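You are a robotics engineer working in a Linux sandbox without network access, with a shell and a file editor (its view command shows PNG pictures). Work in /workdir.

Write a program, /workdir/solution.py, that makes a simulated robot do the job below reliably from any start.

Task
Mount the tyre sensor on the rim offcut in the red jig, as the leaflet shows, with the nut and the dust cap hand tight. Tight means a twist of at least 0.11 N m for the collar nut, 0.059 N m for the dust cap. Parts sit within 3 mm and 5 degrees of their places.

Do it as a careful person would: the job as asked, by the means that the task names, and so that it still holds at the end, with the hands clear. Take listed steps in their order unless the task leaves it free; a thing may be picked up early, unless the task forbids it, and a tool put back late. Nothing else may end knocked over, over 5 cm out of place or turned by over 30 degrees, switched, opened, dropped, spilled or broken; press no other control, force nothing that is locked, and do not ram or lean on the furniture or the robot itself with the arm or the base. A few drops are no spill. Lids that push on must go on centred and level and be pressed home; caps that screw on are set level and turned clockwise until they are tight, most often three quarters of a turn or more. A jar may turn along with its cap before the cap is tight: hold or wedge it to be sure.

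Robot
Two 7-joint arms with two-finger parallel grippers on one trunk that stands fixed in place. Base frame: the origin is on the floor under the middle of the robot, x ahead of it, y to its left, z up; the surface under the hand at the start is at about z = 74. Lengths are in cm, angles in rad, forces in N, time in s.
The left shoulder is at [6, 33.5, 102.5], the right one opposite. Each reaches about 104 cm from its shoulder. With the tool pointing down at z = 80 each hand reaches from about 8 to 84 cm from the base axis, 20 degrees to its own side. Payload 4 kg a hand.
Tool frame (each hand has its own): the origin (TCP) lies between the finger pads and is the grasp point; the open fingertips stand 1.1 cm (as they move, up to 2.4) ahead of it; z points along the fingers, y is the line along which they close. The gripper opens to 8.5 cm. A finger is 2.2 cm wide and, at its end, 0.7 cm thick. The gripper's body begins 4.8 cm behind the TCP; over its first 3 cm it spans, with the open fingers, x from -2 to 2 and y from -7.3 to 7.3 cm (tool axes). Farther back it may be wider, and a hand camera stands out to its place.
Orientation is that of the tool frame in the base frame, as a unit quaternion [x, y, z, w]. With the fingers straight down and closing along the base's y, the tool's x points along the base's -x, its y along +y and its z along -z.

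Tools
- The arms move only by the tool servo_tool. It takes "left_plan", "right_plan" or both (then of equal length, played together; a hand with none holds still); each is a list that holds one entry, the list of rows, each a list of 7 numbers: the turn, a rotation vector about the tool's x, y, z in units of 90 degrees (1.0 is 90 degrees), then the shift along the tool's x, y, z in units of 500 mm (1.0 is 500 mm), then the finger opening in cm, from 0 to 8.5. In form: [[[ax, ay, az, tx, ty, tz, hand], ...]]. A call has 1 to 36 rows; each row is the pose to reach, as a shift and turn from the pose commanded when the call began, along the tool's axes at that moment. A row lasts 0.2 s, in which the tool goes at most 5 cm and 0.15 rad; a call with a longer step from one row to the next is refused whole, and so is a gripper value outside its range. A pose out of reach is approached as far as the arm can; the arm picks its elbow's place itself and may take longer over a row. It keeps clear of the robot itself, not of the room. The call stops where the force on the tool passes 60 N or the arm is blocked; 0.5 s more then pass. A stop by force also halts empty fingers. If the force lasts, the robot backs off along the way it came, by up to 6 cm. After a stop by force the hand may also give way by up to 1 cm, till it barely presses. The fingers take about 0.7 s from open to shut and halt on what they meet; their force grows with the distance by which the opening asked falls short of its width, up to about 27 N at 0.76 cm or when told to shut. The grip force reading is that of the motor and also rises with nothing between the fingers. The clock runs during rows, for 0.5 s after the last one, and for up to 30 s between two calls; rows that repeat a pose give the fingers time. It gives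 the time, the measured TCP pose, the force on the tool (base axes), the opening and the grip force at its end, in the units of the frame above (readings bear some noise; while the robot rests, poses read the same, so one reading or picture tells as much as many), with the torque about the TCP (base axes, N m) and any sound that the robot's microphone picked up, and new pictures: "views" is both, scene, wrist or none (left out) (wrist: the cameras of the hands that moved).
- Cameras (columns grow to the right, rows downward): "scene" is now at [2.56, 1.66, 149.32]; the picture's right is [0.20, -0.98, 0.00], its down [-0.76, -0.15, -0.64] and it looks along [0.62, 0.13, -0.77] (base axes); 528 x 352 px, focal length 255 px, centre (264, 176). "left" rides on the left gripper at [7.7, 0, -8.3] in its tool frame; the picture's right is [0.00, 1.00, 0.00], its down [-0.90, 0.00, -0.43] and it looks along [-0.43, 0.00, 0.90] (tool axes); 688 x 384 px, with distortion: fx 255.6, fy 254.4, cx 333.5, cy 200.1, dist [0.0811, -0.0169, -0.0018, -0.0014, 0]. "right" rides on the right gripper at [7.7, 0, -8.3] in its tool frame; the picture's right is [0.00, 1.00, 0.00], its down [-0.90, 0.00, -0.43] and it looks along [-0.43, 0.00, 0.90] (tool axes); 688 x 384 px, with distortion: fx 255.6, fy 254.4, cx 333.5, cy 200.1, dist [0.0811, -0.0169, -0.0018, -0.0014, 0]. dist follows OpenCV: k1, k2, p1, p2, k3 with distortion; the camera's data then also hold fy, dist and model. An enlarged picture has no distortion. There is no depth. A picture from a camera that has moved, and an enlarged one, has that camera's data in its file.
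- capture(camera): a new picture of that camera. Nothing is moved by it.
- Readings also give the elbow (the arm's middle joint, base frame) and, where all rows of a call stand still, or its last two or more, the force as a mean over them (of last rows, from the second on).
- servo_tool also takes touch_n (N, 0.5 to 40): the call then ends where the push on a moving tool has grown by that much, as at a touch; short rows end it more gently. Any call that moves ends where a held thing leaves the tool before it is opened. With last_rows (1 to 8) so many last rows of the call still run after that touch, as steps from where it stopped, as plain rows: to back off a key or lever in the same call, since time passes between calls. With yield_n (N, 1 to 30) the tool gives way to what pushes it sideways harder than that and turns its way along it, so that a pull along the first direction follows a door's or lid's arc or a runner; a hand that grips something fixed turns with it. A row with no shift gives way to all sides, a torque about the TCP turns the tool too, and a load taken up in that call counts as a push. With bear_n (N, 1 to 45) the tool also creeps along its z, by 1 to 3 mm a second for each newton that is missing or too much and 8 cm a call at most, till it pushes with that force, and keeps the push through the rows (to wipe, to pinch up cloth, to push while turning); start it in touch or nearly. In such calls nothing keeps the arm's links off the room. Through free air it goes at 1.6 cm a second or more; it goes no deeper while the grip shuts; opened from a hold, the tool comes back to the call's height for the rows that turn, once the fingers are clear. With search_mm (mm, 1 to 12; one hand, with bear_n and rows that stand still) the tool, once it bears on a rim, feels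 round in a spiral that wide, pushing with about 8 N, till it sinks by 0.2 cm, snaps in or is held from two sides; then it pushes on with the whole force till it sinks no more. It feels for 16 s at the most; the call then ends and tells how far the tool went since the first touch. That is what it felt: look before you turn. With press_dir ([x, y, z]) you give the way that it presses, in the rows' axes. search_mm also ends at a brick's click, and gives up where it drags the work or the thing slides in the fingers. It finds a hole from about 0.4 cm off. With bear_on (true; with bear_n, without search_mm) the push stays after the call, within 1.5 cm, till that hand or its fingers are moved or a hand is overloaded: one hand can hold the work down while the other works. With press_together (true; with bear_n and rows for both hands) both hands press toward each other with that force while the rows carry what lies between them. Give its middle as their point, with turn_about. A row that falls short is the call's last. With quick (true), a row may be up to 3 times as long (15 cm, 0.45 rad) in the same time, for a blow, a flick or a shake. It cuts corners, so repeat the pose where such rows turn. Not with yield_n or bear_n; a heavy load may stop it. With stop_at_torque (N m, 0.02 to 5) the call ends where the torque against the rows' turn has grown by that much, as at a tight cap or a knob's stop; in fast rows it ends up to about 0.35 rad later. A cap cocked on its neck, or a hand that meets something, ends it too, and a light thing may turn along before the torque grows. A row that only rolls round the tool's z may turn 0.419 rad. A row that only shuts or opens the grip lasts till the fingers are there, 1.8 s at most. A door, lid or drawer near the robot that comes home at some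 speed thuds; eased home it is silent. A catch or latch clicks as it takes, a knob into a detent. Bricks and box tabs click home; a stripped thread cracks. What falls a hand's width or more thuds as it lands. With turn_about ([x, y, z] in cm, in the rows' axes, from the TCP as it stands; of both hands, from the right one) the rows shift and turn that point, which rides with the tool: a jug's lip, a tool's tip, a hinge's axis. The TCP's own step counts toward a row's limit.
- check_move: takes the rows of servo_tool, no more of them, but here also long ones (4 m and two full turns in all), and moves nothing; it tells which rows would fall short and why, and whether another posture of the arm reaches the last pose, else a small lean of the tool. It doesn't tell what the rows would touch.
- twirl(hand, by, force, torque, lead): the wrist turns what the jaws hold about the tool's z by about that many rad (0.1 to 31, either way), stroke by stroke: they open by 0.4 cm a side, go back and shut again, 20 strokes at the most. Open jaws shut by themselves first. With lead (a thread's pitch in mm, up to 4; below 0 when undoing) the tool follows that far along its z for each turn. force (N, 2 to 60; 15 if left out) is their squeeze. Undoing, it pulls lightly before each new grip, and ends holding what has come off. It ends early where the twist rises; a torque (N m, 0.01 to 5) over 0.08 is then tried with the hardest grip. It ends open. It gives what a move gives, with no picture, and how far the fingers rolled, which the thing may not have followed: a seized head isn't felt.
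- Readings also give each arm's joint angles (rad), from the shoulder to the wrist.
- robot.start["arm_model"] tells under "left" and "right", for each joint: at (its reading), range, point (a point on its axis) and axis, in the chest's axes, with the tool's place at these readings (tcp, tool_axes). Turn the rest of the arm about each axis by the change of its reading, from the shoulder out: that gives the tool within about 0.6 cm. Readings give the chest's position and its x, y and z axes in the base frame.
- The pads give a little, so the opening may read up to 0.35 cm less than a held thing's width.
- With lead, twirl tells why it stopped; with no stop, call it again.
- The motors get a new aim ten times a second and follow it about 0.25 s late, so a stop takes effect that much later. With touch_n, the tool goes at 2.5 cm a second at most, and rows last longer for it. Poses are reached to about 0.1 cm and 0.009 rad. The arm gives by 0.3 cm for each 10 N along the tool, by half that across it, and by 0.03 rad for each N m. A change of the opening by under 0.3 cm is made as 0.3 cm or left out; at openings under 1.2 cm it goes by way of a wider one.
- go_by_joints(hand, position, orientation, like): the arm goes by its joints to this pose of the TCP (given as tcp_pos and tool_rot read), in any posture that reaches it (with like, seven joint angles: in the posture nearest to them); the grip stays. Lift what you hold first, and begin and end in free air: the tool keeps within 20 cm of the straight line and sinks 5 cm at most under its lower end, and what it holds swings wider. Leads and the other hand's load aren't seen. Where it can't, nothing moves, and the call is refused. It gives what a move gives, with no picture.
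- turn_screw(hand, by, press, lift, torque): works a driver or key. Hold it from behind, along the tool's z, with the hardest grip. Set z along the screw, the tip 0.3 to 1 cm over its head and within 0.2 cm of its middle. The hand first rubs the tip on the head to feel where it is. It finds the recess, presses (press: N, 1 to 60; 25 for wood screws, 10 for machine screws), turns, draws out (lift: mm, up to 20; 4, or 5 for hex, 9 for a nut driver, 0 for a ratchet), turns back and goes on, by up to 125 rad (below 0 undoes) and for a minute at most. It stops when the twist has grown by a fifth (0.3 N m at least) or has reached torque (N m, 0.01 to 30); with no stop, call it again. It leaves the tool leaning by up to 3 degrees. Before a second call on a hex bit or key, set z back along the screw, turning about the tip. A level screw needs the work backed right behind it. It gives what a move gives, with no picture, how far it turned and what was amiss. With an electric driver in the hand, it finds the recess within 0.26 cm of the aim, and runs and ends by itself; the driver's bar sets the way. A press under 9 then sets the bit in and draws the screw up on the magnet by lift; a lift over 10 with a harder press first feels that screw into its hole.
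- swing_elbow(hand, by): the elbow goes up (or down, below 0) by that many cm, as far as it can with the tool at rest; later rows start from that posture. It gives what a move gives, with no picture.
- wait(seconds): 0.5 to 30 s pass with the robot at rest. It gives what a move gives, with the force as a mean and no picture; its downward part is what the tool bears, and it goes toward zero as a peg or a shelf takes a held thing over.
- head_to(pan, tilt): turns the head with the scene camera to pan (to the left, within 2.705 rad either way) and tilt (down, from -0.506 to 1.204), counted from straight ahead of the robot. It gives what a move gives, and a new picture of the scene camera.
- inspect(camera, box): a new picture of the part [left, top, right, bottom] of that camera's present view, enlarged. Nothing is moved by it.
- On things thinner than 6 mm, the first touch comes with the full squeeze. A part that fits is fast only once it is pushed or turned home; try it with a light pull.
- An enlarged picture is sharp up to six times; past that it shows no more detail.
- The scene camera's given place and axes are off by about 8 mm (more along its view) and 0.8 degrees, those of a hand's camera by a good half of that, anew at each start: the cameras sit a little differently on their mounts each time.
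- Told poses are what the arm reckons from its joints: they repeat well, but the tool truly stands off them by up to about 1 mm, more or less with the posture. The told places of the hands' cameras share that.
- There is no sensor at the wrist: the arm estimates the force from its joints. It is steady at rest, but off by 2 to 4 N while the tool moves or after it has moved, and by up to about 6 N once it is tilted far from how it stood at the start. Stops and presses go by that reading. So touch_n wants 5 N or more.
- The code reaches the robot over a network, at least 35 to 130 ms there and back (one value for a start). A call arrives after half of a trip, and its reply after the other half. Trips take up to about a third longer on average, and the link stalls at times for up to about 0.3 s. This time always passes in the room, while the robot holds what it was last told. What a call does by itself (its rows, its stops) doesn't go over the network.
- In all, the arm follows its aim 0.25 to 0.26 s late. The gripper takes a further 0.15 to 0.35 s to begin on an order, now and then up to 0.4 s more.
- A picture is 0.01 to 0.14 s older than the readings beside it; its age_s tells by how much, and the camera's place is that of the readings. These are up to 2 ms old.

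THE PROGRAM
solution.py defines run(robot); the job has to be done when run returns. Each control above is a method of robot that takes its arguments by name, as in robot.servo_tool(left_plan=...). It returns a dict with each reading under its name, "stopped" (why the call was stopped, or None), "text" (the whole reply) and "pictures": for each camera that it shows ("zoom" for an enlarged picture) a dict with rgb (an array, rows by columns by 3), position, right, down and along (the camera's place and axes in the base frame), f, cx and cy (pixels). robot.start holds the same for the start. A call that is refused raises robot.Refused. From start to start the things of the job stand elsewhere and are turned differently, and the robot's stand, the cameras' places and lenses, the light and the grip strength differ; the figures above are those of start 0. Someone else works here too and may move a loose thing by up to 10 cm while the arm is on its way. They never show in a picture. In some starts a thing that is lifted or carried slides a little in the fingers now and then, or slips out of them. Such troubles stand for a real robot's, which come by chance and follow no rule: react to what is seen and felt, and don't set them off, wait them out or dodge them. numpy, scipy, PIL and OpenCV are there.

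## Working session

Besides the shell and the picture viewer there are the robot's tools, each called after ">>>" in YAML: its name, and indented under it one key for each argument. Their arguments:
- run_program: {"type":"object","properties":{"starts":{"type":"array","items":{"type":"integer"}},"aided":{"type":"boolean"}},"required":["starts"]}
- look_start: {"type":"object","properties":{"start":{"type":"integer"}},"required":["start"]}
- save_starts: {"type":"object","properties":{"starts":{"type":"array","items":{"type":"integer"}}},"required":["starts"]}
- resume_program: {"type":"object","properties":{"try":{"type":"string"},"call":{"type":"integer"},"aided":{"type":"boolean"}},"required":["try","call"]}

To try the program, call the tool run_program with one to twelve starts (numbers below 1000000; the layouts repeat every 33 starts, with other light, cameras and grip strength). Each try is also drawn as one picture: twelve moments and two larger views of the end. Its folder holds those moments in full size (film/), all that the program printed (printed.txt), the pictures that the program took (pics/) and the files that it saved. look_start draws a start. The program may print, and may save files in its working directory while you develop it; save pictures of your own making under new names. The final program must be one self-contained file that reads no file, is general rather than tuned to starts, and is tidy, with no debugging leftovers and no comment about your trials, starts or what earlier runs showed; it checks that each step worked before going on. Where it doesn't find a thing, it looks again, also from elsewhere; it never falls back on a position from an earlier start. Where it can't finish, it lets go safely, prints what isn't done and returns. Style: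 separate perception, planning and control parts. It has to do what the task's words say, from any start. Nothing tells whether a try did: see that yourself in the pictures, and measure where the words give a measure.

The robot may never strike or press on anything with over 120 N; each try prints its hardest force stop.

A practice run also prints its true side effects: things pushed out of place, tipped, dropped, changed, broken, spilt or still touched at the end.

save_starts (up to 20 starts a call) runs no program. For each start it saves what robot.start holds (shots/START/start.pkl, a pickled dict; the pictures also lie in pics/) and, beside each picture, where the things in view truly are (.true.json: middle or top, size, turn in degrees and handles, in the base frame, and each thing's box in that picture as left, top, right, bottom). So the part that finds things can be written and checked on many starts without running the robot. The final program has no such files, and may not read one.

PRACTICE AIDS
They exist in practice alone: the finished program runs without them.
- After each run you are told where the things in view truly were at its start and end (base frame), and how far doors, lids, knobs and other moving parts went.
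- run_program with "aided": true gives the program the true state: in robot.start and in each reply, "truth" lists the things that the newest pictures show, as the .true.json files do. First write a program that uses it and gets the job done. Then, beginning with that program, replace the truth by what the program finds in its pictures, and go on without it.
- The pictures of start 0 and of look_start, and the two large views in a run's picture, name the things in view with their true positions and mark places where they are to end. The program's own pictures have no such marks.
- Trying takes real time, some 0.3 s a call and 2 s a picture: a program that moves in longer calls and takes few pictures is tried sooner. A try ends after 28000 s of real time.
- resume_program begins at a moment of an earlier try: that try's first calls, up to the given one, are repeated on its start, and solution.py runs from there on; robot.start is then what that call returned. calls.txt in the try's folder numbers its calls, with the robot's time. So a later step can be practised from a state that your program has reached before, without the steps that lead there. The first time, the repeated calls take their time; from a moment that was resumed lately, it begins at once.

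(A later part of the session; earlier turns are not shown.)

```bash
cd /workdir; cat src/30_perception.py
```

```text
# ======================================================================================
# Perception: the parts' edges are matched with the pictures of the left hand's camera.
# ======================================================================================

SEEN = 0.42  # the least score that counts as seeing a thing


def tool_pose(reply, side):
    return pose(reply[side + "_tcp_pos"], Rotation.from_quat(reply[side + "_tool_rot"]).as_matrix())


def camera_pose(picture):
    axes = np.stack([picture["right"], picture["down"], picture["along"]], axis=1)
    return pose(picture["position"], Rotation.from_matrix(axes).as_matrix())


class Lens:
    """Turns points in the camera's frame into pixels, and pixels into rays."""

    def __init__(self, picture):
        self.focal = np.array([picture["f"], picture.get("fy", picture["f"])], float)
        self.centre = np.array([picture["cx"], picture["cy"]], float) - 0.5
        self.dist = np.array(picture.get("dist", np.zeros(5)), float)
        self.size = np.array(picture["rgb"].shape[1::-1])

    def _bend(self, flat):
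        x, y = flat.T
        k1, k2, p1, p2, k3 = self.dist
        r2 = np.minimum(x * x + y * y, 3.0)
        gain = r2 * (k1 + r2 * (k2 + r2 * k3))
        return np.stack([x * gain + 2 * p1 * x * y + p2 * (r2 + 2 * x * x),
                         y * gain + 2 * p2 * x * y + p1 * (r2 + 2 * y * y)], axis=1)

    def pixels(self, local):
        flat = local[:, :2] / np.maximum(local[:, 2:], 1e-3)
        return (flat + self._bend(flat) if self.dist.any() else flat) * self.focal + self.centre

    def rays(self, pixels):
        bent = flat = (np.asarray(pixels, float) - self.centre) / self.focal
        for _ in range(5):
            flat = bent - self._bend(flat)
        return np.c_[flat, np.ones(len(flat))]


class View(Lens):
    """One picture, with the tool's pose and opening when it was taken."""

    def __init__(self, picture, eye, opening):
        super().__init__(picture)
        self.eye, self.opening = eye, round(float(opening), 2)
        self.tool = camera_pose(picture) @ inverse(eye.told_mount)
        self.rgb = np.ascontiguousarray(picture["rgb"][..., :3]).astype(np.float32)
        self.tone = cv2.GaussianBlur(np.log(self.rgb + 25.0), (0, 0), 1.0)
        red, green, blue = cv2.split(cv2.GaussianBlur(np.log(self.rgb + 8.0), (0, 0), 1.0))
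        self.chroma = np.dstack([red - blue, green - (red + blue) / 2])
        self._fields = {}

    @property
    def camera(self):
        return self.tool @ self.eye.mount

    @property
    def hand(self):
        return hand_shape(self.opening), self.tool

    def project(self, points):
        return self.pixels(apply(inverse(self.camera), np.atleast_2d(points)))

    def ground(self, pixels, height):
        """Where the rays through these pixels meet a level plane."""
        camera = self.camera
        rays = self.rays(pixels) @ camera[:3, :3].T
        return camera[:3, 3] + rays * (height - camera[2, 3]) / np.minimum(rays[:, 2:], -0.05)

    def scale(self, point):
        """Pixels to the cm at this point."""
        return self.focal[0] / max(apply(inverse(self.camera), point)[2], 5.0)

    def coloured(self, colour):
        """The pixels of one colour, told by how they differ from the board's blue."""
        warm, green = cv2.split(self.chroma - self.eye.board_chroma)
        plain, light = np.abs(green) < 0.15, self.tone[..., 1]
        blue, grey = plain & (warm < 0.22), plain & (warm > 0.22) & (warm < 0.87)
        return {
            "blue": blue,
            "grey": grey,
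            "black": grey & (light < np.median(light[blue] if blue.any() else light) - 0.15),
            "wood": plain & (warm > 0.87) & (warm < 1.45),
            "red": (warm > 1.0) & (green < -0.23),
            "orange": (warm > 1.3) & (green > -0.23),
            "green": (warm < 0.95) & (green > 0.2),
        }[colour]

    def field(self, shrink):
        """The edges of the picture made smaller, as complex numbers: their firmness and twice their direction."""
        if shrink not in self._fields:
            small = cv2.resize(self.rgb, None, fx=1 / shrink, fy=1 / shrink, interpolation=cv2.INTER_AREA)
            tone = cv2.GaussianBlur(np.log(small + 25.0), (0, 0), 0.7)
            slope = (cv2.Sobel(tone, -1, 1, 0) + 1j * cv2.Sobel(tone, -1, 0, 1)) / 8
            field = (slope**2).sum(axis=2) / ((np.abs(slope) ** 2).sum(axis=2) + 0.04**2)
            self._fields[shrink] = field.astype(np.complex64)
        return self._fields[shrink]

    def edges_across(self, pixels, normals, reach):
        """The clearest edges along each normal: how far off they lie, and how clear they are."""
        steps = np.arange(-reach - 2, reach + 3)
        along = normals[:, ::-1] * (1, -1)
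        profile = 0
        for side in (-2.0, 0.0, 2.0):
            at = ((pixels + side * along)[:, None] + steps[:, None] * normals[:, None]).astype(np.float32)
            profile += cv2.remap(self.tone, at[..., 0], at[..., 1], cv2.INTER_LINEAR, None, cv2.BORDER_REPLICATE) / 3
        slope = np.linalg.norm(profile[:, 2:] - profile[:, :-2], axis=2) / 2
        a, b, c = slope[:, :-2], slope[:, 1:-1], slope[:, 2:]
        peak = (b >= a) & (b > c)
        where = steps[2:-2] + np.where(peak, 0.5 * (a - c) / np.minimum(a - 2 * b + c, -1e-9), 0)
        strength = peak * b**2 / (b**2 + 0.04**2) * (1 + np.minimum(b / 0.3, 1)) / 2
        best = np.argsort(-strength, axis=1)[:, :6]
        return np.take_along_axis(where, best, 1), np.take_along_axis(strength, best, 1)


@dataclass
class Sight:
    """A body as one view should show it. Others are (shape, pose) pairs that may hide it."""

    view: View
    shape: Shape
    place: np.ndarray
    others: tuple = ()

    def outline(self, chosen):
        local = inverse(self.view.camera) @ self.place
        return self.view.pixels(apply(local, self.shape.contour(inverse(local)[:3, 3], chosen)))

    def visible(self):
        """The edge points in plain view: their numbers, their pixels and the normals there."""
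        view, shape, camera = self.view, self.shape, self.view.camera
        local = inverse(camera) @ self.place
        eye = inverse(local)[:3, 3]
        points = shape.contour(eye)
        seen = apply(local, points)
        pixels = view.pixels(seen)
        run = view.pixels(apply(local, points + 0.01 * shape.tangents)) - pixels
        good = shape.on_surface(eye) & (seen[:, 2] > 1) & np.all((pixels > 4) & (pixels < view.size - 5), axis=1)
        good &= np.linalg.norm(run, axis=1) * seen[:, 2] > 0.002 * view.focal[0]
        for body, place in ((shape, self.place), *self.others):
            back = inverse(place) @ camera
            good[good] = ~body.hides(back[:3, 3], apply(back, seen[good]))
        chosen = np.flatnonzero(good)
        return chosen, pixels[chosen], unit(run[chosen, ::-1] * (1, -1))

    def shrink(self, fineness=1.0):
        """By how much to make the picture smaller so that a pixel is about a step between edge points."""
        pixels = 0.7 * self.shape.spacing * self.view.scale(self.place[:3, 3]) / fineness
        return max(round(2 * pixels) / 2, 1.0)

    def scores(self, moves, shrink):
        """How well the picture's edges run along the outline, from 0 to 1, when that is moved by these pixels."""
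        _, pixels, normals = self.visible()
        field = self.view.field(shrink)
        spots = np.rint((pixels + 0.5) / shrink - 0.5).astype(int) + np.rint(moves / shrink).astype(int)[:, None]
        found = field[np.clip(spots[..., 1], 0, field.shape[0] - 1), np.clip(spots[..., 0], 0, field.shape[1] - 1)]
        wanted = (normals[:, 0] - 1j * normals[:, 1]) ** 2
        return (found @ wanted.astype(np.complex64)).real / max(len(pixels), 0.2 * len(self.shape.points))

    def score(self):
        return float(self.scores(np.zeros((1, 2)), self.shrink(2.5))[0])


def fit(sights_for, spread, reaches):
    """The small numbers, each expected within its spread of zero, that lay these sights' outlines on the edges."""
    spread = np.array(spread, float)
    x, free = np.zeros(len(spread)), np.flatnonzero(spread)
    prior = 1 / spread[free] ** 2
    for reach in reaches:
        sights = sights_for(x)
        picks = [sight.visible() for sight in sights]
        found = [s.view.edges_across(p[1], p[2], reach) for s, p in zip(sights, picks) if len(p[0])]
        if not found:
            break
        where, strength = (np.vstack(column) for column in zip(*found))
        slopes = np.stack([
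            np.concatenate([np.sum((s.outline(p[0]) - p[1]) * p[2], axis=1) for s, p in zip(sights_for(x + dx), picks)])
            for dx in 1e-5 * np.eye(len(x))[free]], axis=1) / 1e-5
        step = np.zeros(len(free))
        for sigma in np.geomspace(reach / 2, max(reach / 6, 0.6), 12):
            likeness = strength * np.exp(-0.5 * ((where - (slopes @ step)[:, None]) / sigma) ** 2)
            share = 0.25 * likeness / (likeness.sum(axis=1, keepdims=True) + 0.1)
            firmness = slopes.T @ (slopes * share.sum(axis=1, keepdims=True)) + np.diag(prior)
            step = np.linalg.solve(firmness, slopes.T @ (share * where).sum(axis=1) - prior * x[free])
        x[free] += step
    return x


def refine(views, part, guess, spread, others=(), axes=np.eye(3), reaches=(8, 4, 3)):
    """The part's pose fitted to the views, as (score, pose). The spread is along and about the given axes."""
    middle = pose(apply(guess, part.middle), axes)

    def sights_for(x):
        place = middle @ nudge(x) @ inverse(middle) @ guess
        return [Sight(view, part.shape, place, (view.hand, *others)) for view in views]

    sights = sights_for(fit(sights_for, spread, reaches))
    return float(np.mean([sight.score() for sight in sights])), sights[0].place


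def best_first(found):
    return sorted(found, key=lambda item: -item[0])


def refine_widely(views, part, guess, spread, others=()):
    """The best of the fits that start at the guess and a spread away from it, each way."""
    steps = [np.zeros(3)] + [side * step for step in np.diag(spread[:3]) if step.max() > 0.05 for side in (-1, 1)]
    return best_first(refine(views, part, shift(*step) @ guess, spread, others) for step in steps)[0]


def likely_pixels(view, part, height, allowed):
    """Pixels amid enough of the part's colour, and their places on a level plane, as far as those are allowed."""
    centre = view.ground([view.size / 2], height)[0]
    shrink = Sight(view, part.shape, shift(*centre)).shrink()
    mask = cv2.resize(view.coloured(part.colour).astype(np.float32), None, fx=1 / shrink, fy=1 / shrink,
                      interpolation=cv2.INTER_AREA)
    girth = np.sort(np.ptp(part.shape.corners, axis=0))[:2].mean()
    hand, tool = view.hand

    def places(chosen):
        pixels = (np.argwhere(chosen)[:, ::-1] + 0.5) * shrink - 0.5
        return pixels, view.ground(pixels, height)

    mask[mask > 0] *= ~hand.hides(view.eye.mount[:3, 3], apply(inverse(tool), places(mask > 0)[1]))
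    pixels, points = places(cv2.GaussianBlur(mask, (0, 0), 0.3 * girth * view.scale(centre) / shrink) > part.cover)
    keep = allowed(points)
    return pixels[keep], points[keep], shrink


def sightings(view, part, floor, allowed, rolls=(0.0,), others=()):
    """The poses in which the part may be resting at about this height in one view, as (score, pose), best first."""
    rough = []
    pixels, points, shrink = likely_pixels(view, part, floor + part.middle[2], allowed)
    cells = np.unique(np.floor((points[:, :2] - points[:1, :2]) / 5 + 0.5), axis=0, return_inverse=True)[1].ravel()
    for cell, roll in itertools.product(np.unique(cells), rolls):
        spots, centre, rest = pixels[cells == cell], points[cells == cell].mean(axis=0), part.resting(roll)
        lift = apply(rest, part.middle)[2]
        anchor = spots[np.argmin(np.linalg.norm(points[cells == cell] - centre, axis=1))]
        best = (0.0,)
        for yaw in part.yaws(roll):
            place = shift(*view.ground([anchor], floor + lift)[0]) @ upright((0, 0, -lift), yaw) @ rest
            scores = Sight(view, part.shape, place).scores(spots - anchor, shrink)
            best = max(best, (scores.max(), yaw, scores.argmax()))
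        if best[0] > 0:
            middle = view.ground([spots[best[2]]], floor + lift)[0]
            rough.append((best[0], shift(*middle) @ upright((0, 0, -lift), best[1]) @ rest))
    reach = int(np.clip(3 * shrink, 4, 16))
    return best_first(refine([view], part, place, (0.3, 0.3, 0.3, 0.02, 0.02, 0.1), others,
                             reaches=(reach, reach // 2 + 1, 3)) for _, place in best_first(rough)[:4])


def near(point, radius):
    return lambda points: np.linalg.norm((points - point)[:, :2], axis=1) < radius


def triangulated(views, part, places):
    """The first of the poses, moved to where the views' rays through the part's middle pass closest."""
    eyes = [view.camera[:3, 3] for view in views]
    rays = [unit(apply(place, part.middle) - eye) for place, eye in zip(places, eyes)]
    across = [np.eye(3) - np.outer(ray, ray) for ray in rays]
    middle = np.linalg.solve(sum(across), sum(a @ eye for a, eye in zip(across, eyes)))
    return shift(*(middle - apply(places[0], part.middle))) @ places[0]


def resting_pose(views, part, floor, allowed, others):
    """The part's pose in two views from different sides, or None. It is taken to lie the way that explains most."""
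    found = []
    for roll in (0.0, *part.fallen):
        firsts = [sightings(view, part, floor, allowed, (roll,), others)[:1] for view in views]
        if all(firsts):
            guess = triangulated(views, part, [first[0][1] for first in firsts])
            score, place = refine(views, part, guess, (0.2, 0.2, 0.2, 0.03, 0.03, 0.05), others)
            edges = sum(len(Sight(view, part.shape, place, (view.hand, *others)).visible()[0]) for view in views)
            log("  stereo", part.name, round(roll, 2), round(score, 2), edges, round((score - SEEN) * edges), six_of(raised(place, -floor)))  #DBG
            if score > SEEN:
                found.append(((score - SEEN) * edges, place))
    return best_first(found)[0][1] if found else None


def held_pose(view, part, expected):
    """The part's pose in the tool frame, as (score, pose). It may have slid or swung between the pads.

    One view tells little about a slide along the line of sight or a swing, so those have to earn their place.
    """
    pivot = apply(expected, part.grip.point)
    ray = unit((pivot - view.eye.mount[:3, 3]) * (1, 0, 1))
    axes = np.stack([np.cross(Y, ray), Y, ray], axis=1)

    def merit(item):
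        score, held = item
        depth = (apply(held, part.grip.point) - pivot) @ ray
        return score - 0.25 * (abs(depth) + abs(six_of(held @ inverse(expected))[4]))

    def fitted(held, spread):
        score, place = refine([view], part, view.tool @ held, spread, (), view.tool[:3, :3] @ axes, (10, 5, 3))
        return score, inverse(view.tool) @ place

    shrink = Sight(view, part.shape, view.tool @ expected).shrink()
    slides = np.outer(np.arange(-1.5, 1.5, 0.5 * part.shape.spacing), axes[:, 0])
    moves = view.project(apply(view.tool, pivot + slides)) - view.project(apply(view.tool, pivot))
    rough = []
    for depth, angle in itertools.product((-0.6, -0.3, 0.0, 0.3, 0.6), np.arange(-8, 9) * min(0.08, 0.3 / part.radius)):
        held = shift(*(pivot + depth * ray)) @ turn(Y, angle) @ shift(*-pivot) @ expected
        scores = Sight(view, part.shape, view.tool @ held, (view.hand,)).scores(moves, shrink)
        rough.append((scores.max(), shift(*slides[scores.argmax()]) @ held))
    found = [fitted(expected, (0.01, 0.03, 0.004, 0.002, 0.001, 0.01))]
    found += [fitted(held, (0.1, 0.05, 0.1, 0.01, 0.02, 0.04)) for _, held in sorted(rough, key=merit)[-4:]]
    for s, h in (found[0], max(found[1:], key=merit)):  #DBG
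        log("    held", round(s, 2), round(merit((s, h)), 2), apply(h, part.grip.point) - pivot, six_of(h @ inverse(expected))[3:])  #DBG
    best = max(found, key=merit)
    return best if merit(best) > merit(found[0]) + 0.04 else found[0]


def facing_front(views, jig):
    """The jig's pose or its half turn: the one whose FRONT label lies where the views show white on the red."""
    spots = np.linspace(0.2, 0.8, 15)[:, None] * (LABEL[1] - LABEL[0]) + LABEL[0] + (0, 0.15, 0)

    def whiteness(place):
        pixels = [np.clip(view.project(apply(place, spots)).astype(int), 0, view.size - 1) for view in views]
        return np.mean([view.chroma[p[:, 1], p[:, 0], 1] for view, p in zip(views, pixels)])

    return max(jig, jig @ turn(Z, np.pi), key=whiteness)


def blue_ground(view, level):
    """Points on the outline of the board, as far as the view shows it."""
    mask = cv2.morphologyEx(view.coloured("blue").astype(np.uint8), cv2.MORPH_OPEN, np.ones((5, 5)))
    outlines = cv2.findContours(mask, cv2.RETR_EXTERNAL, cv2.CHAIN_APPROX_NONE)[0]
    return view.ground(max(outlines, key=cv2.contourArea)[::5, 0], level)


def pegs_and_holders(view, level):
    """Points over whatever is wooden in the view."""
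    mask = cv2.morphologyEx(view.coloured("wood").astype(np.uint8), cv2.MORPH_OPEN, np.ones((3, 3)))
    points = view.ground(np.argwhere(mask)[:, ::-1], level + 0.6)
    return np.unique(np.round(points / 0.3), axis=0) * 0.3


class Eye:
    """The left hand's camera: takes views, and knows how it truly sits on the hand."""

    def __init__(self, robot, arm):
        self.robot, self.arm = robot, arm
        picture = robot.start["pictures"][arm.side]
        self.lens = Lens(picture)
        self.mount = self.told_mount = inverse(arm.pose) @ camera_pose(picture)
        self.board_chroma = np.zeros(2, np.float32)

    def whole(self):
        return View(self.robot.capture(camera=self.arm.side)["pictures"][self.arm.side], self, self.arm.width)

    def zoom(self, box):
        reply = self.robot.inspect(camera=self.arm.side, box=[int(round(edge)) for edge in box])
        return View(reply["pictures"]["zoom"], self, self.arm.width)

    def look(self, points, margin):
        """An enlarged view that takes in these points with a margin in cm."""
        local = apply(inverse(self.arm.pose @ self.mount), np.atleast_2d(points))
        pixels, size = self.lens.pixels(local), self.lens.size
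        extent = np.ptp(pixels, axis=0) + 2 * margin * self.lens.focal / local[:, 2].mean()
        half = size / 2 * np.clip((extent / size).max(), 1 / 6, 0.95)
        middle = np.clip((pixels.min(axis=0) + pixels.max(axis=0)) / 2, half, size - half)
        return self.zoom([*(middle - half), *(middle + half)])

    def balance(self, view):
        """Take the board's blue in this light as the measure for all colours; tells whether the board shows."""
        blue = view.chroma[view.chroma[..., 0] < -0.2]
        if len(blue) > 5000:
            self.board_chroma = np.median(blue, axis=0)
        return len(blue) > 5000

    def calibrate(self, views, places):
        """Fit the camera's mount to views of the jig from all round. Gives (score, jig's pose)."""
        corners = JIG.shape.corners[:24]
        seen = [apply(inverse(view.camera) @ place, corners) for view, place in zip(views, places)]
        first = upright(places[0][:3, 3], heading(places[0]))
        spread = np.array([0.5] * 3 + [0.01] * 3 + [1.0] * 3 + [0.05])

        def model(x):
            return self.told_mount @ nudge(x[:6]), first @ upright(x[6:9], x[9])

        def misses(x):
            mount, jig = model(x)
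            gaps = [view.pixels(apply(inverse(view.tool @ mount) @ jig, corners)) - view.pixels(points)
                    for view, points in zip(views, seen)]
            return np.r_[np.ravel(gaps) / 8, x / spread]

        rough = least_squares(misses, np.zeros(10), loss="soft_l1").x

        def sights_for(x):
            mount, jig = model(rough + x[:10])
            sights = []
            for view, slack in zip(views, x[10:].reshape(-1, 3)):
                back = view.camera @ inverse(view.tool @ mount)
                hand = (view.hand[0], back @ view.tool)
                sights.append(Sight(view, JIG.shape, back @ shift(*slack) @ jig, (hand,)))
            return sights

        x = fit(sights_for, np.r_[spread, np.full(3 * len(views), 0.03)], (8, 4, 3))
        score = float(np.mean([sight.score() for sight in sights_for(x)]))
        self.mount, jig = model(rough + x[:10])
        return score, jig
```

```bash
cd /workdir; cat src/40_planning.py src/50_control.py
```

```text
# ======================================================================================
# Planning: where the arm reaches, how to take a part and how to set it down.
# ======================================================================================

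TOOL_DOWN = turn(Y, np.pi)


class Trouble(Exception):
    """A step did not go as planned."""


def tool_at(coordinates):
    """The tool pose for x, y, z, a lean about the base's x and y, and a yaw about the tool's own axis."""
    return nudge([*coordinates[:5], 0.0]) @ turn(Z, coordinates[5]) @ TOOL_DOWN


def tool_axes(yaw, pitch=0.0):
    """Fingers down with a level closing line; a pitch leans the fingertips toward the camera's side."""
    return turn(Z, yaw) @ TOOL_DOWN @ turn(Y, pitch)


class Reach:
    """What the left arm can get to."""

    def __init__(self, start, side):
        model = start["arm_model"][side]
        chest = pose(start["chest position"], np.transpose(start["chest axes"]))
        self.shoulder, elbow, wrist = apply(chest, model["point"])[[1, 3, 5]]
        self.upper, self.fore = np.linalg.norm(elbow - self.shoulder), np.linalg.norm(wrist - elbow)
        self.hand = np.linalg.norm(apply(chest, model["tcp"]) - wrist)
        self.span = self.upper + self.fore - 0.4
        self.bend = model["range"][5][1]

    def bearing(self, point):
        return float(np.arctan2(*(point - self.shoulder)[1::-1]))

    def easy_yaw(self, point):
        """The tool's yaw at this point with the wrist's roll about midway; the elbow stands out to the left."""
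        return self.bearing(point) + np.pi - 0.2

    def wrist(self, tool):
        """The wrist as seen from the shoulder."""
        return tool[:3, 3] - self.hand * tool[:3, 2] - self.shoulder

    def coordinates(self, tool, roll=0.0):
        """The inverse of tool_at, with the yaw that lies nearest to this roll of the wrist."""
        tilt = swing(-Z, tool[:3, 2])
        yaw = heading(turn(-tilt, 1.0) @ tool @ TOOL_DOWN)
        middle = self.easy_yaw(tool[:3, 3]) + roll
        return np.r_[tool[:3, 3], tilt[:2], middle + wrap(yaw - middle)]

    def drawn_in(self, tool, spare=0.0):
        """The pose itself, or the one at its height that is just within reach."""
        x, y, z = self.wrist(tool)
        share = min(np.sqrt(max((self.span - spare) ** 2 - z**2, 0.0)) / np.hypot(x, y), 1.0) - 1
        return shift(share * x, share * y) @ tool

    def strain(self, tool):
        """0 for an easy pose, more as the arm nears a limit, and infinite beyond one."""
        wrist = self.wrist(tool)
        length = np.linalg.norm(wrist)
        if length > self.span:
            return np.inf
        fold = np.arccos((length**2 + self.fore**2 - self.upper**2) / (2 * length * self.fore))
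        forearm = apply(turn(unit(np.cross(Z, wrist)), fold), wrist / length)
        bend = np.arccos(np.clip(forearm @ tool[:3, 2], -1, 1))
        roll = abs(self.coordinates(tool)[5] - self.easy_yaw(tool[:3, 3]))
        spares = np.array([(self.span - length) / 0.5, (self.bend - 0.08 - bend) / 0.08, (2.7 - roll) / 0.25])
        if spares.min() < 0:
            return np.inf
        return 5 * np.sum(np.maximum(1 - spares, 0)) + 0.1 * max(3 - spares[0], 0) + max(0.3 - bend, 0) + 0.05 * roll**2


class Scene:
    """What is known of the workplace."""

    TRAVEL = 14.5

    def __init__(self, level):
        self.level = level
        self.board = None
        self.clutter = np.zeros((0, 3))
        self.jig = None
        self.loose, self.seated = {}, {}

    def add_board(self, points):
        points = points[:, :2] if self.board is None else np.vstack([self.board.points, points[:, :2]])
        self.board = ConvexHull(points)

    def beyond_board(self, points):
        return (points[:, :2] @ self.board.equations[:, :2].T + self.board.equations[:, 2]).max(axis=1)

    def in_work_area(self, points):
        """On the board, or on the table beside it or in front of it; the leaflet stands behind it."""
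        return (self.beyond_board(points) < 15) & (points[:, 0] < self.board.max_bound[0])

    def bodies(self, but=()):
        """The (shape, pose) pairs of all that has been found."""
        places = {**self.loose, **{part: self.jig @ inner for part, inner in self.seated.items()}, JIG: self.jig}
        return [(part.shape, place) for part, place in places.items() if part not in but and place is not None]

    def seat(self, part):
        """Where the part belongs. The grommet, the nut and the cap follow the stem as the sensor stands."""
        if part in (SENSOR, RIM):
            return self.jig @ shift(z=part.seat)
        x, y, _ = apply(self.seated[SENSOR], (0, 0, STEM_TIP))
        return self.jig @ shift(x, y, part.seat)

    def room(self, tool, opening, but=(), floor=None):
        """The gap between the hand and the nearest of the board, the leaflet and the things found."""
        hand = hand_shape(round(opening, 2))
        corners = apply(tool, np.vstack([hand.corners, hand.points, CAMERA_BODY.corners]))
        heights = corners[:, 2] - (self.level if floor is None else floor)
        gaps = [heights.min() + 0.1, (self.board.max_bound[0] + 0.6 + 0.4 * heights - corners[:, 0]).min()]
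        for shape, place in self.bodies(but):
            if distance(tool, place) < 22:
                points = apply(inverse(tool) @ place, shape.contour(np.zeros(3)))
                gaps += [hand.gap(points), CAMERA_BODY.gap(points), shape.gap(apply(inverse(place), corners))]
        return min(gaps)

    def way_clear(self, way):
        """The gap between the jig and the other things on the board while it is slid by this much."""
        points = np.vstack([self.clutter] + [apply(place, part.shape.points) for part, place in self.loose.items()])
        points = apply(inverse(self.jig), np.c_[points[:, :2], np.full(len(points), self.level + 1.0)])
        points = points[(np.abs(points[:, :2]) > JIG.shape.corners.max(axis=0)[:2] + 0.4).any(axis=1)]
        return min(JIG.shape.gap(points - share * way @ self.jig[:3, :3]) for share in np.linspace(0.2, 1.0, 5))

    def clutter_room(self, tool, opening, middle):
        """The gap between the fingers and the wooden pegs and holders, apart from one under this point."""
        points = self.clutter[near(middle, 8)(self.clutter) & ~near(middle, 1.1)(self.clutter)]
        points = np.vstack([points, points + (0, 0, 0.7), [middle + 50]])
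        return hand_shape(round(opening, 2)).gap(apply(inverse(tool), points))


def grasp_on(grip, spin, pitch):
    """The tool's pose in the frame of the thing that it holds."""
    return shift(*grip.point) @ tool_axes(grip.spin + spin, pitch) @ shift(z=grip.depth - tip_lead(grip.width))


def spins(count):
    count = count or 24
    return np.arange(count) * 2 * np.pi / count


def crowding(gap):
    return 1.5 * max(0.8 - gap, 0)


class Planner:
    PITCHES = (-0.25, -0.12, 0.0, 0.1, 0.2, 0.3, 0.42, 0.52, 0.62)

    def __init__(self, reach, scene):
        self.reach, self.scene = reach, scene

    def overhead(self, mount, point, height, aside=0.0):
        """A tool pose with the camera looking straight down from this height over the board."""
        axes = tool_axes(self.reach.bearing(point) + np.pi, np.arccos(mount[2, 2]))
        camera = np.r_[point[:2], self.scene.level + height] + aside * axes[:3, 1]
        return shift(*(camera - apply(axes, mount[:3, 3]))) @ axes

    def stations(self, mount):
        """Poses from which to look over the whole board, each seeing what the fingers hide in another."""
        yield self.square_on(mount, (58.0, 7.0), 37)
        for offset in ((-12, -15), (-12, 15), (-2, -12), (-2, 12), (-24, 0)):
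            board = self.scene.board
            middle = (63.0, 7.0) if board is None else (board.min_bound + board.max_bound) / 2
            yield self.square_on(mount, np.add(middle, offset), 33)

    def square_on(self, mount, spot, height):
        axes = tool_axes(np.pi, np.arccos(mount[2, 2]))
        return shift(*(np.r_[spot, self.scene.level + height] - apply(axes, mount[:3, 3]))) @ axes

    def around(self, point, roll, pitch, back=13.5):
        """A tool pose that shows this point just ahead of the fingers, with the wrist rolled from its middle."""
        return shift(*point) @ tool_axes(self.reach.easy_yaw(point) + roll, pitch) @ shift(-1.0, 0, -back)

    def placing(self, part, held):
        """The best (cost, the part's pose) for setting it on the jig when it is held like this."""
        seat, options = self.scene.seat(part), []
        for spin in spins(0 if part is NUT else part.turns):
            target = seat @ turn(Z, spin)
            tool = target @ inverse(held)
            cost = self.reach.strain(tool) + self.reach.strain(raised(tool, part.entry + 1.0 - part.seat))
            if np.isfinite(cost):
                gap = min(self.scene.room(tool, opening, (part,)) for opening in (part.grip.width, part.grip.opening))
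                options.append((cost + 2 * crowding(gap), target))
        return min(options, key=lambda option: option[0], default=(np.inf, None))

    def taking(self, part, place):
        """The best grasp on a part that stands at this place, such that it can also be set on the jig."""
        options, opening, middle = [], part.grip.opening, apply(place, part.middle)
        for spin, pitch in itertools.product(spins(2 if part is RIM else part.turns), self.PITCHES):
            grasp = grasp_on(part.grip, spin, pitch)
            tool = place @ grasp
            cost = 3 * abs(pitch - part.grip.pitch) + self.reach.strain(tool) + self.reach.strain(raised(tool, 3.0))
            if np.isfinite(cost):
                gap = self.scene.room(tool, opening, (part,), min(place[2, 3], self.scene.level))
                if gap > 0.05:
                    options.append((cost + crowding(gap) + crowding(self.scene.clutter_room(tool, opening, middle)), grasp))
        options.sort(key=lambda option: option[0])
        cost, grasp = min(((cost + self.placing(part, inverse(grasp))[0], grasp) for cost, grasp in options[:12]),
                          key=lambda option: option[0], default=(np.inf, None))
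        if not np.isfinite(cost):
            raise Trouble(f"there is no way to take the {part.name}")
        return grasp

    def within_reach(self):
        """The nearest pose of the jig at which the hand can stand upright over the cap; None if it is there."""
        scene = self.scene
        tool = scene.jig @ shift(z=CAP.seat + 2.0) @ grasp_on(CAP.grip, 0.0, 0.0)
        if distance(tool, self.reach.drawn_in(tool, 0.25)) < 0.01:
            return None
        needed = distance(tool, self.reach.drawn_in(tool, 0.9))
        options = []
        for aside in np.linspace(-0.9, 0.9, 7):
            way = -needed / np.cos(aside) * turn(Z, self.reach.bearing(tool[:3, 3]) + aside)[:3, 0]
            options.append((np.linalg.norm(way) + 3 * crowding(scene.way_clear(way)), shift(*way) @ scene.jig))
        return min(options, key=lambda option: option[0])[1]

    def sliding(self, goal):
        """The best (grip, grasp) by which to slide the jig to this pose."""
        scene, options = self.scene, []
        grips = RIM_GRIPS if RIM in scene.seated else POST_GRIPS
        for grip, spin, pitch in itertools.product(grips, spins(2), self.PITCHES):
            grasp = grasp_on(grip, spin, pitch)
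            tool = scene.jig @ grasp
            cost = abs(pitch) + grip.spin + sum(map(self.reach.strain, (raised(tool, 2.5), tool, goal @ grasp)))
            if np.isfinite(cost):
                gap = scene.room(tool, grip.opening)
                options.append((cost + crowding(gap) if gap > 0.05 else np.inf, grip, grasp))
        cost, grip, grasp = min(options, key=lambda option: option[0], default=(np.inf, None, None))
        if not np.isfinite(cost):
            raise Trouble("the jig is out of reach")
        return grip, grasp

# ======================================================================================
# Control: one arm, moved along straight lines.
# ======================================================================================


class Arm:
    """Sends rows to one arm and keeps track of the pose that they are counted from."""

    ROWS, ROW_TURN = 18, 0.14

    def __init__(self, robot, side):
        self.robot, self.side = robot, side
        self.reach = Reach(robot.start, side)
        self._read(robot.start)
        self.aim, self.opening = self.pose, min(self.width, 8.5)

    def _read(self, reply):
        self.pose = tool_pose(reply, self.side)
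        self.width = float(reply[self.side + "_width"])
        self.force = np.array(reply[self.side + "_contact_force"], float)
        self.roll = -reply[self.side + "_joint angles"][6]
        self.stopped = reply["stopped"]
        return reply

    def play(self, poses, **options):
        """Run through the poses in one call; tells whether it got to the end."""
        steps = [six_of(inverse(self.aim) @ p) for p in poses]
        rows = [[*map(float, s[3:] / (np.pi / 2)), *map(float, s[:3] / 50), float(self.opening)] for s in steps]
        self._read(self.robot.servo_tool(**{self.side + "_plan": [rows]}, views="none", **options))
        slack = six_of(inverse(poses[-1]) @ self.pose)
        if np.linalg.norm(slack[:3]) > 0.12 or np.linalg.norm(slack[3:]) > 0.012 or self.stopped:  #DBG
            log("      slack", len(poses), slack, self.force, (self.stopped or "")[:70])  #DBG
        if self.stopped or np.linalg.norm(slack[:3]) > 0.6 or np.linalg.norm(slack[3:]) > 0.06:
            self.aim = self.pose
        else:
            self.aim = poses[-1] @ nudge(0.25 * slack * (np.linalg.norm(slack[:3]) < 0.12))
        return not self.stopped

    def _line(self, start, end, step):
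        change = end - start
        angle = np.hypot(*change[3:5]) + abs(change[5])
        count = int(np.ceil(max(np.linalg.norm(change[:3]) / step, angle / self.ROW_TURN, 1) - 0.05))
        return [start + change * k / count for k in range(1, count + 1)]

    def _follow(self, goals, step, rests, **options):
        """Go by these poses, rolling the way round that the wrist allows; tells whether nothing stopped it."""
        path = [self.reach.coordinates(self.aim, self.roll)]
        for goal in goals:
            path += self._line(path[-1], self.reach.coordinates(self.reach.drawn_in(goal)), step)
        path = path[1:] + path[-1:] * rests
        for _ in range(len(path) // self.ROWS + 2):
            path[:1] = self._line(self.reach.coordinates(self.aim, self.roll), path[0], step)
            if not self.play([tool_at(point) for point in path[:self.ROWS]], **options):
                return False
            del path[:self.ROWS]
            if not path:
                break
        return True

    def move(self, *goals, step=4.0, settle=False):
        """Go through free air."""
        if not self._follow(goals, step, 2 * settle):
            raise Trouble(self.stopped)

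    def feel(self, goal, force=7.0, step=0.3):
        """Go slowly till the goal or a touch; tells whether it got to the goal."""
        return self._follow([goal], step, 1, touch_n=force)

    def wriggle(self, centre, radius):
        """Circle round a pose, in a level plane."""
        angles = np.arange(1, 17) * np.pi / 4
        self.play([shift(radius * np.cos(a), radius * np.sin(a)) @ centre for a in angles] + [centre] * 2)

    def grip(self, opening):
        self.opening = float(np.clip(opening, 0.0, 8.5))
        self.play([self.aim])

    def twirl(self, angle, thread):
        """Screw on what stands between the fingers; tells whether the twist rose to the thread's torque."""
        self._read(self.robot.twirl(hand=self.side, by=angle, lead=thread.lead, torque=thread.torque))
        self.aim, self.opening = self.pose, self.width
        return "torque asked" in (self.stopped or "")
```

```bash
cd /workdir; cat src/60_job.py src/70_run.py
```

```text
# ======================================================================================
# Looking: moves the hand's camera about and keeps the scene up to date.
# ======================================================================================

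TABLE, BOARD_THICKNESS = 74.0, 1.07
TILES = [(u, v, u + 268, v + 150) for v in (0, 126) for u in (0, 210, 420)]


class Scout:
    def __init__(self, arm, eye, planner):
        self.arm, self.eye, self.planner, self.scene = arm, eye, planner, planner.scene

    def travel(self, goal):
        """Up to a height that clears everything, across, and down to the goal."""
        height = self.scene.level + self.scene.TRAVEL
        way = [raised(p, height - p[2, 3]) for p in (self.arm.aim, goal) if p[2, 3] < height - 0.2]
        self.arm.move(*way, goal, settle=True)

    def overviews(self):
        """Views of the whole board, from one station after another."""
        for station in self.planner.stations(self.eye.mount):
            self.travel(station)
            view = self.eye.whole()
            if self.eye.balance(view):
                self.scene.add_board(blue_ground(view, self.scene.level))
                yield view

    def get_bearings(self):
        """Find the jig, learn the camera's mount and the board's height from it, and note where the parts lie."""
        scene = self.scene
        for whole in self.overviews():
            found = sightings(whole, JIG, scene.level, scene.in_work_area)
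            if found and found[0][0] > SEEN:
                tiles = [self.eye.zoom(box) for box in TILES]
                if self.calibrate(found[0][1]):
                    break
        else:
            raise Trouble("the jig is nowhere to be seen")
        scene.board = None
        scene.add_board(blue_ground(whole, scene.level))
        clutter = pegs_and_holders(whole, scene.level)
        scene.clutter = clutter[scene.beyond_board(clutter) < -1.0]
        for part in (RIM, SENSOR, GROMMET, NUT, CAP):
            found = self.candidates(part, whole, tiles, (0.0,))
            log("survey", part.name, [(round(s, 2), p[:3, 3]) for s, p in found[:3]])  #DBG
            if found:
                scene.loose[part] = found[0][1]

    def calibrate(self, guess):
        """View the jig from all round to fit the camera's mount; tells whether that worked."""
        middle, views, places = apply(guess, (0, 0, 2.5)), [], []
        self.arm.opening = 5.0
        for roll, pitch in ((0.0, 0.45), (-1.3, 0.2), (-2.4, -0.3), (1.3, 0.0), (2.4, -0.35)):
            self.travel(self.planner.around(middle, roll, pitch))
            view = self.eye.look(np.vstack([apply(guess, JIG.shape.corners), apply(self.arm.pose, (0, 0, 2))]), 1.5)
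            found = sightings(view, JIG, self.scene.level, near(middle, 2.4))
            log("calib view", [round(s, 2) for s, _ in found])  #DBG
            if found and found[0][0] > SEEN:
                views.append(view)
                places.append(facing_front([view], found[0][1]))
        if len(views) < 4:
            return False
        score, jig = self.eye.calibrate(views, places)
        log("calibrated", round(score, 2), six_of(inverse(self.eye.told_mount) @ self.eye.mount), six_of(jig))  #DBG
        self.scene.jig, self.scene.level = jig, jig[2, 3]
        return score > SEEN

    # ---- Loose parts ----

    def candidates(self, part, whole, tiles, rolls):
        scene = self.scene
        others = scene.bodies(but=(part,))
        found = [item for view in ([whole] if part.radius > 2 else tiles)
                 for item in sightings(view, part, scene.level, scene.in_work_area, rolls, others)]
        return [item for item in best_first(found) if item[0] > SEEN]

    def close_look(self, part, guess):
        """The pose of a loose part near the guess, from two views; None if it isn't there."""
        scene, middle, views = self.scene, apply(guess, part.middle), []
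        for aside in (-6.0, 6.0):
            self.travel(self.planner.overhead(self.eye.mount, middle, 25.5, aside))
            views.append(self.eye.look(apply(guess, part.shape.corners), 2.0))
        return resting_pose(views, part, scene.level, near(middle, 2.4), scene.bodies(but=(part,)))

    def guesses(self, part):
        """Where the part was last seen, then wherever a search of the whole board shows its like."""
        if part in self.scene.loose:
            yield self.scene.loose.pop(part)
        for whole in self.overviews():
            tiles = [self.eye.zoom(box) for box in TILES] if part.radius < 2 else []
            for score, guess in self.candidates(part, whole, tiles, (0.0, *part.fallen))[:2]:
                log("candidate", part.name, round(score, 2), six_of(guess))  #DBG
                yield guess

    def find(self, part):
        for guess in self.guesses(part):
            place = self.close_look(part, guess)
            if place is not None:
                self.scene.loose[part] = place
                return place
        raise Trouble(f"the {part.name} is nowhere to be seen")

    # ---- The jig ----

    def track_jig(self, others=()):
        """Fit the jig, with all that sits on it, to a view from here; tells whether it is still about there."""
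        scene, thing = self.scene, assembly(self.scene.seated)
        view = self.eye.look(apply(scene.jig, thing.shape.corners), 0.5)
        score, jig = refine([view], thing, scene.jig, (0.2, 0.2, 0.01, 0, 0, 0.02), others, reaches=(12, 6, 3))
        log("  jig", round(score, 2), six_of(inverse(scene.jig) @ jig))  #DBG
        if score > SEEN + 0.1:
            scene.jig = raised(jig, scene.level - jig[2, 3])
        return score > SEEN + 0.1

    def find_jig(self):
        """Look for the jig where it was, and failing that all over the board."""
        scene, thing = self.scene, assembly(self.scene.seated)
        for whole in self.overviews():
            found = sightings(whole, thing, scene.level, scene.in_work_area)
            log("find jig", [(round(s, 2), six_of(p)) for s, p in found[:1]])  #DBG
            if found and found[0][0] > SEEN - 0.1:
                place = found[0][1] if RIM in scene.seated else facing_front([whole], found[0][1])
                scene.jig = upright((*place[:2, 3], scene.level), heading(place))
                self.travel(self.planner.around(apply(scene.jig, (0, 0, 3.0)), 0.0, 0.3))
                if self.track_jig():
                    return
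        raise Trouble("the jig is nowhere to be seen")

    def inspect_jig(self, part):
        """Measure from two sides how the sensor and this part sit on the jig; tells whether the part shows there."""
        scene, views = self.scene, []
        for roll in (-0.9, 0.9):
            self.travel(self.planner.around(apply(scene.jig, (0, 0, 5.0)), roll, 0.0, 11.5))
            views.append(self.eye.look(apply(scene.jig, JIG.shape.corners), 0.3))
            views.append(self.eye.look(apply(scene.jig, [(0, 0, 4.5), (0, 0, 9.7)]), 1.2))
        score, jig = refine_widely(views[::2], JIG, scene.jig, (0.1, 0.1, 0.01, 0, 0, 0.02), scene.bodies(but=(JIG,)))
        log("  inspect jig", round(score, 2), six_of(inverse(scene.jig) @ jig))  #DBG
        if score < SEEN - 0.15 * (RIM in scene.seated):
            raise Trouble("the jig is no longer where it was")
        scene.jig = raised(jig, scene.level - jig[2, 3])
        scores = {}
        for member, inner in reversed(scene.seated.items()):
            if member is part or member.radius > 2:
                spread = (0.1, 0.1, 0.15 if member is part else 0.01, 0.02, 0.02, 0.5 if member is NUT else 0.01)
                scores[member], place = refine_widely(views[::2] if member is RIM else views, member, scene.jig @ inner,
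                                                      spread, scene.bodies(but=(member,)))
                scene.seated[member] = inverse(scene.jig) @ place
                log("  check", member.name, round(scores[member], 2), six_of(scene.seated[member]))  #DBG
        return scores[part] > SEEN


# ======================================================================================
# The job.
# ======================================================================================


class Job:
    def __init__(self, robot):
        self.robot = robot
        self.arm = Arm(robot, "left")
        self.eye = Eye(robot, self.arm)
        self.scene = Scene(TABLE + BOARD_THICKNESS)
        self.planner = Planner(self.arm.reach, self.scene)
        self.scout = Scout(self.arm, self.eye, self.planner)
        self.held = None  # the pose, in the tool frame, of the part that the fingers hold

    def park_right_arm(self):
        right = Arm(self.robot, "right")
        start = right.aim
        right.play([shift(-1.6 * k, -3.4 * k, 0.4 * k) @ start @ turn(Z, 0.1 * k) for k in range(1, 6)])

    def lower(self, tool, force=7.0):
        """Feel down to a pose; tells whether the tool got there. A stop with nothing in the way is tried again."""
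        for _ in range(3):
            before = self.arm.pose[2, 3]
            if self.arm.feel(tool, force) or before - self.arm.pose[2, 3] < 0.1 or self.arm.force[2] > force:
                break
        log("  lowered", round(self.arm.pose[2, 3] - tool[2, 3], 2), self.arm.force)  #DBG
        return self.arm.pose[2, 3] - tool[2, 3] < 0.2

    def work_in(self, goal):
        """Lower what the fingers hold till it rests, wriggling it where it catches; tells whether it is home."""
        arm = self.arm
        for _ in range(3):
            self.lower(raised(goal, -0.5))
            caught = arm.pose[2, 3] - goal[2, 3]
            log("  part above its seat by", round(caught, 2))  #DBG
            if caught < 0.25:
                return True
            arm.wriggle(raised(goal, caught - 0.45), 0.17)
            log("  wriggled", (arm.pose - goal)[:3, 3], arm.force)  #DBG
            if arm.pose[2, 3] - goal[2, 3] > caught - 0.2:
                break
        return False

    def take_hold(self, tool, grip, name):
        """From just above, bring the open fingers down round a thing and shut them on it."""
        if not self.lower(tool):
            raise Trouble(f"the fingers met something on the way to the {name}")
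        self.arm.grip(0.0)
        log("  gripped", self.arm.width, six_of(inverse(tool) @ self.arm.pose), self.arm.force)  #DBG
        if abs(self.arm.width - grip.width) > 0.3:
            raise Trouble(f"the fingers did not close on the {name}")

    def let_go(self, opening):
        self.held = None
        self.arm.grip(opening)
        self.arm.move(raised(self.arm.aim, 3.0), step=1.0)

    def slide_jig(self, goal):
        arm, scene = self.arm, self.scene
        grip, grasp = self.planner.sliding(goal)
        log("slide jig", six_of(inverse(scene.jig) @ goal), grip, arm.reach.coordinates(scene.jig @ grasp))  #DBG
        arm.opening = grip.opening
        self.scout.travel(raised(scene.jig @ grasp, 3.0))
        if not self.scout.track_jig():
            raise Trouble("the jig is no longer where it was")
        self.take_hold(scene.jig @ grasp, grip, JIG.name)
        arm.feel(goal @ grasp, 25.0, step=0.25)
        scene.jig = upright((*(arm.pose @ inverse(grasp))[:2, 3], scene.level), heading(goal))
        self.let_go(grip.opening)
        if not self.scout.track_jig():
            self.scout.find_jig()

    def pick_up(self, part):
        arm, scene = self.arm, self.scene
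        place = self.scout.find(part)
        if lean(place) > 0.3:
            raise Trouble(f"the {part.name} has fallen over")
        place = upright(place[:3, 3], heading(place))
        grasp = self.planner.taking(part, place)
        arm.opening = part.grip.opening
        self.scout.travel(raised(place @ grasp, 3.0 if part is not SENSOR else 4.0))
        view = self.eye.look(apply(place, part.shape.corners), 0.8)
        score, seen = refine([view], part, place, (0.15, 0.15, 0.01, 0, 0, 0.03), reaches=(12, 6, 3))
        log("  pre-grasp", round(score, 2), six_of(inverse(place) @ seen), self.arm.reach.coordinates(seen @ grasp))  #DBG
        if score < SEEN:
            raise Trouble(f"the {part.name} is no longer where it was")
        self.take_hold(seen @ grasp, part.grip, part.name)
        self.held = inverse(arm.pose) @ seen
        self.held[1, 3] -= apply(self.held, part.grip.point)[1]
        del scene.loose[part]
        arm.move(raised(arm.aim, 2.5), step=0.5)

    def sight_held(self, part):
        """Measure anew how the part lies in the fingers."""
        view = self.eye.look(apply(self.arm.pose @ self.held, part.shape.corners), 0.7)
        score, held = held_pose(view, part, self.held)
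        if score > SEEN:
            self.held = held

    def sight_jig(self, part):
        if not self.scout.track_jig([(part.shape, self.arm.pose @ self.held)]):
            raise Trouble("the jig is no longer where it was")

    def set_on_jig(self, part):
        arm, scene = self.arm, self.scene
        rise = part.entry + 0.5 - part.seat
        cost, target = self.planner.placing(part, self.held)
        if target is None:
            raise Trouble(f"the {part.name} can't be set down as it is held")
        inner = inverse(scene.jig) @ target

        def tool():
            return scene.jig @ inner @ inverse(self.held)

        log("placing", part.name, round(cost, 2), arm.reach.coordinates(tool()))  #DBG
        lookout = raised(tool(), max(scene.level + scene.TRAVEL - tool()[2, 3], rise + 1.5))
        if part is RIM:
            lookout = lookout @ shift(y=11.0 * np.sign((arm.reach.shoulder - target[:3, 3]) @ lookout[:3, 1]))
        self.scout.travel(lookout)
        self.sight_held(part)
        self.sight_jig(part)
        self.scout.travel(raised(tool(), lookout[2, 3] - tool()[2, 3]))
        for offset in (0.0, 0.0, 0.18, -0.18, 0.36, -0.36):
            for _ in range(3):
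                before = tool()
                arm.move(raised(before, rise + 1.0), raised(before, rise), step=1.5, settle=True)
                self.sight_held(part)
                if part is not RIM:
                    self.sight_jig(part)
                if distance(before, tool()) < 0.1:
                    break
            goal = shift(*offset * np.cross(Z, tool()[:3, 1])) @ tool()
            arm.move(raised(goal, rise), settle=True)
            log("  hover off by", six_of(inverse(raised(goal, rise)) @ arm.pose))  #DBG
            if self.work_in(goal):
                break
            arm.move(raised(goal, rise), step=1.0)
        else:
            raise Trouble(f"the {part.name} won't go into its place")
        scene.seated[part] = inner
        self.let_go(part.grip.opening)

    def check(self, part):
        """Whether the part sits in its place."""
        seen, inner = self.scout.inspect_jig(part), self.scene.seated[part]
        height = THREADS[part].home if part in THREADS else part.seat
        return seen and np.linalg.norm(inner[:3, 3] - (0, 0, height)) < 0.28 and lean(inner) < 0.07

    def tighten(self, part):
        arm, thread = self.arm, THREADS[part]
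        axis = self.scene.seat(part)[:3, 3]
        yaw = arm.reach.easy_yaw(axis)

        def grasp_at(drop, roll=0.0):
            return shift(*axis) @ shift(z=-drop) @ grasp_on(part.grip, yaw + roll, 0.0)

        arm.opening = part.grip.opening
        self.scout.travel(raised(grasp_at(0.0), 2.0))
        if not self.lower(grasp_at(0.0)):
            raise Trouble(f"the fingers met something on the way to the {part.name}")
        travel = part.seat - thread.home
        for turns in range(2, 14, 2):
            tight = arm.twirl(4 * np.pi, thread)
            log("  twirl", arm.stopped, six_of(inverse(grasp_at(0.0)) @ arm.pose)[:3])  #DBG
            arm.move(grasp_at(min(travel, turns * thread.lead / 10)), settle=True)
            if tight:
                break
        else:
            raise Trouble(f"the {part.name} does not get tight")
        arm.grip(0.0)
        widths = [arm.width]
        for roll in np.arange(0.2, thread.snug + 0.1, 0.2):
            arm.move(grasp_at(travel, -roll))
            widths.append(arm.width)
            if arm.width > min(widths) + 0.1:
                break
        log("  snug", widths)  #DBG
        self.scene.seated[part] = raised(self.scene.seated[part], -travel)
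        self.let_go(part.grip.opening)

    def do(self):
        if self.scene.jig is None:  #DBG
            self.park_right_arm()
            self.scout.get_bearings()
        goal = self.planner.within_reach()
        if goal is not None:
            self.slide_jig(goal)
        for part in ORDER:
            if part in self.scene.seated: continue  #DBG
            for attempt in range(3):
                try:
                    self.pick_up(part)
                    self.set_on_jig(part)
                    break
                except Trouble as trouble:
                    log("TROUBLE", trouble, self.arm.width, self.arm.pose[:3, 3])  #DBG
                    if self.held is not None:
                        self.robot.wait(seconds=2)  #DBG
                        self.eye.whole()  #DBG
                        return
                    self.let_go(part.grip.opening)
            else:
                return
            if part in THREADS:
                self.tighten(part)
            log("CHECK", part.name, self.check(part))  #DBG
        self.scout.travel(raised(self.arm.aim, 8.0))


def run(robot):
    Job(robot).do()
```

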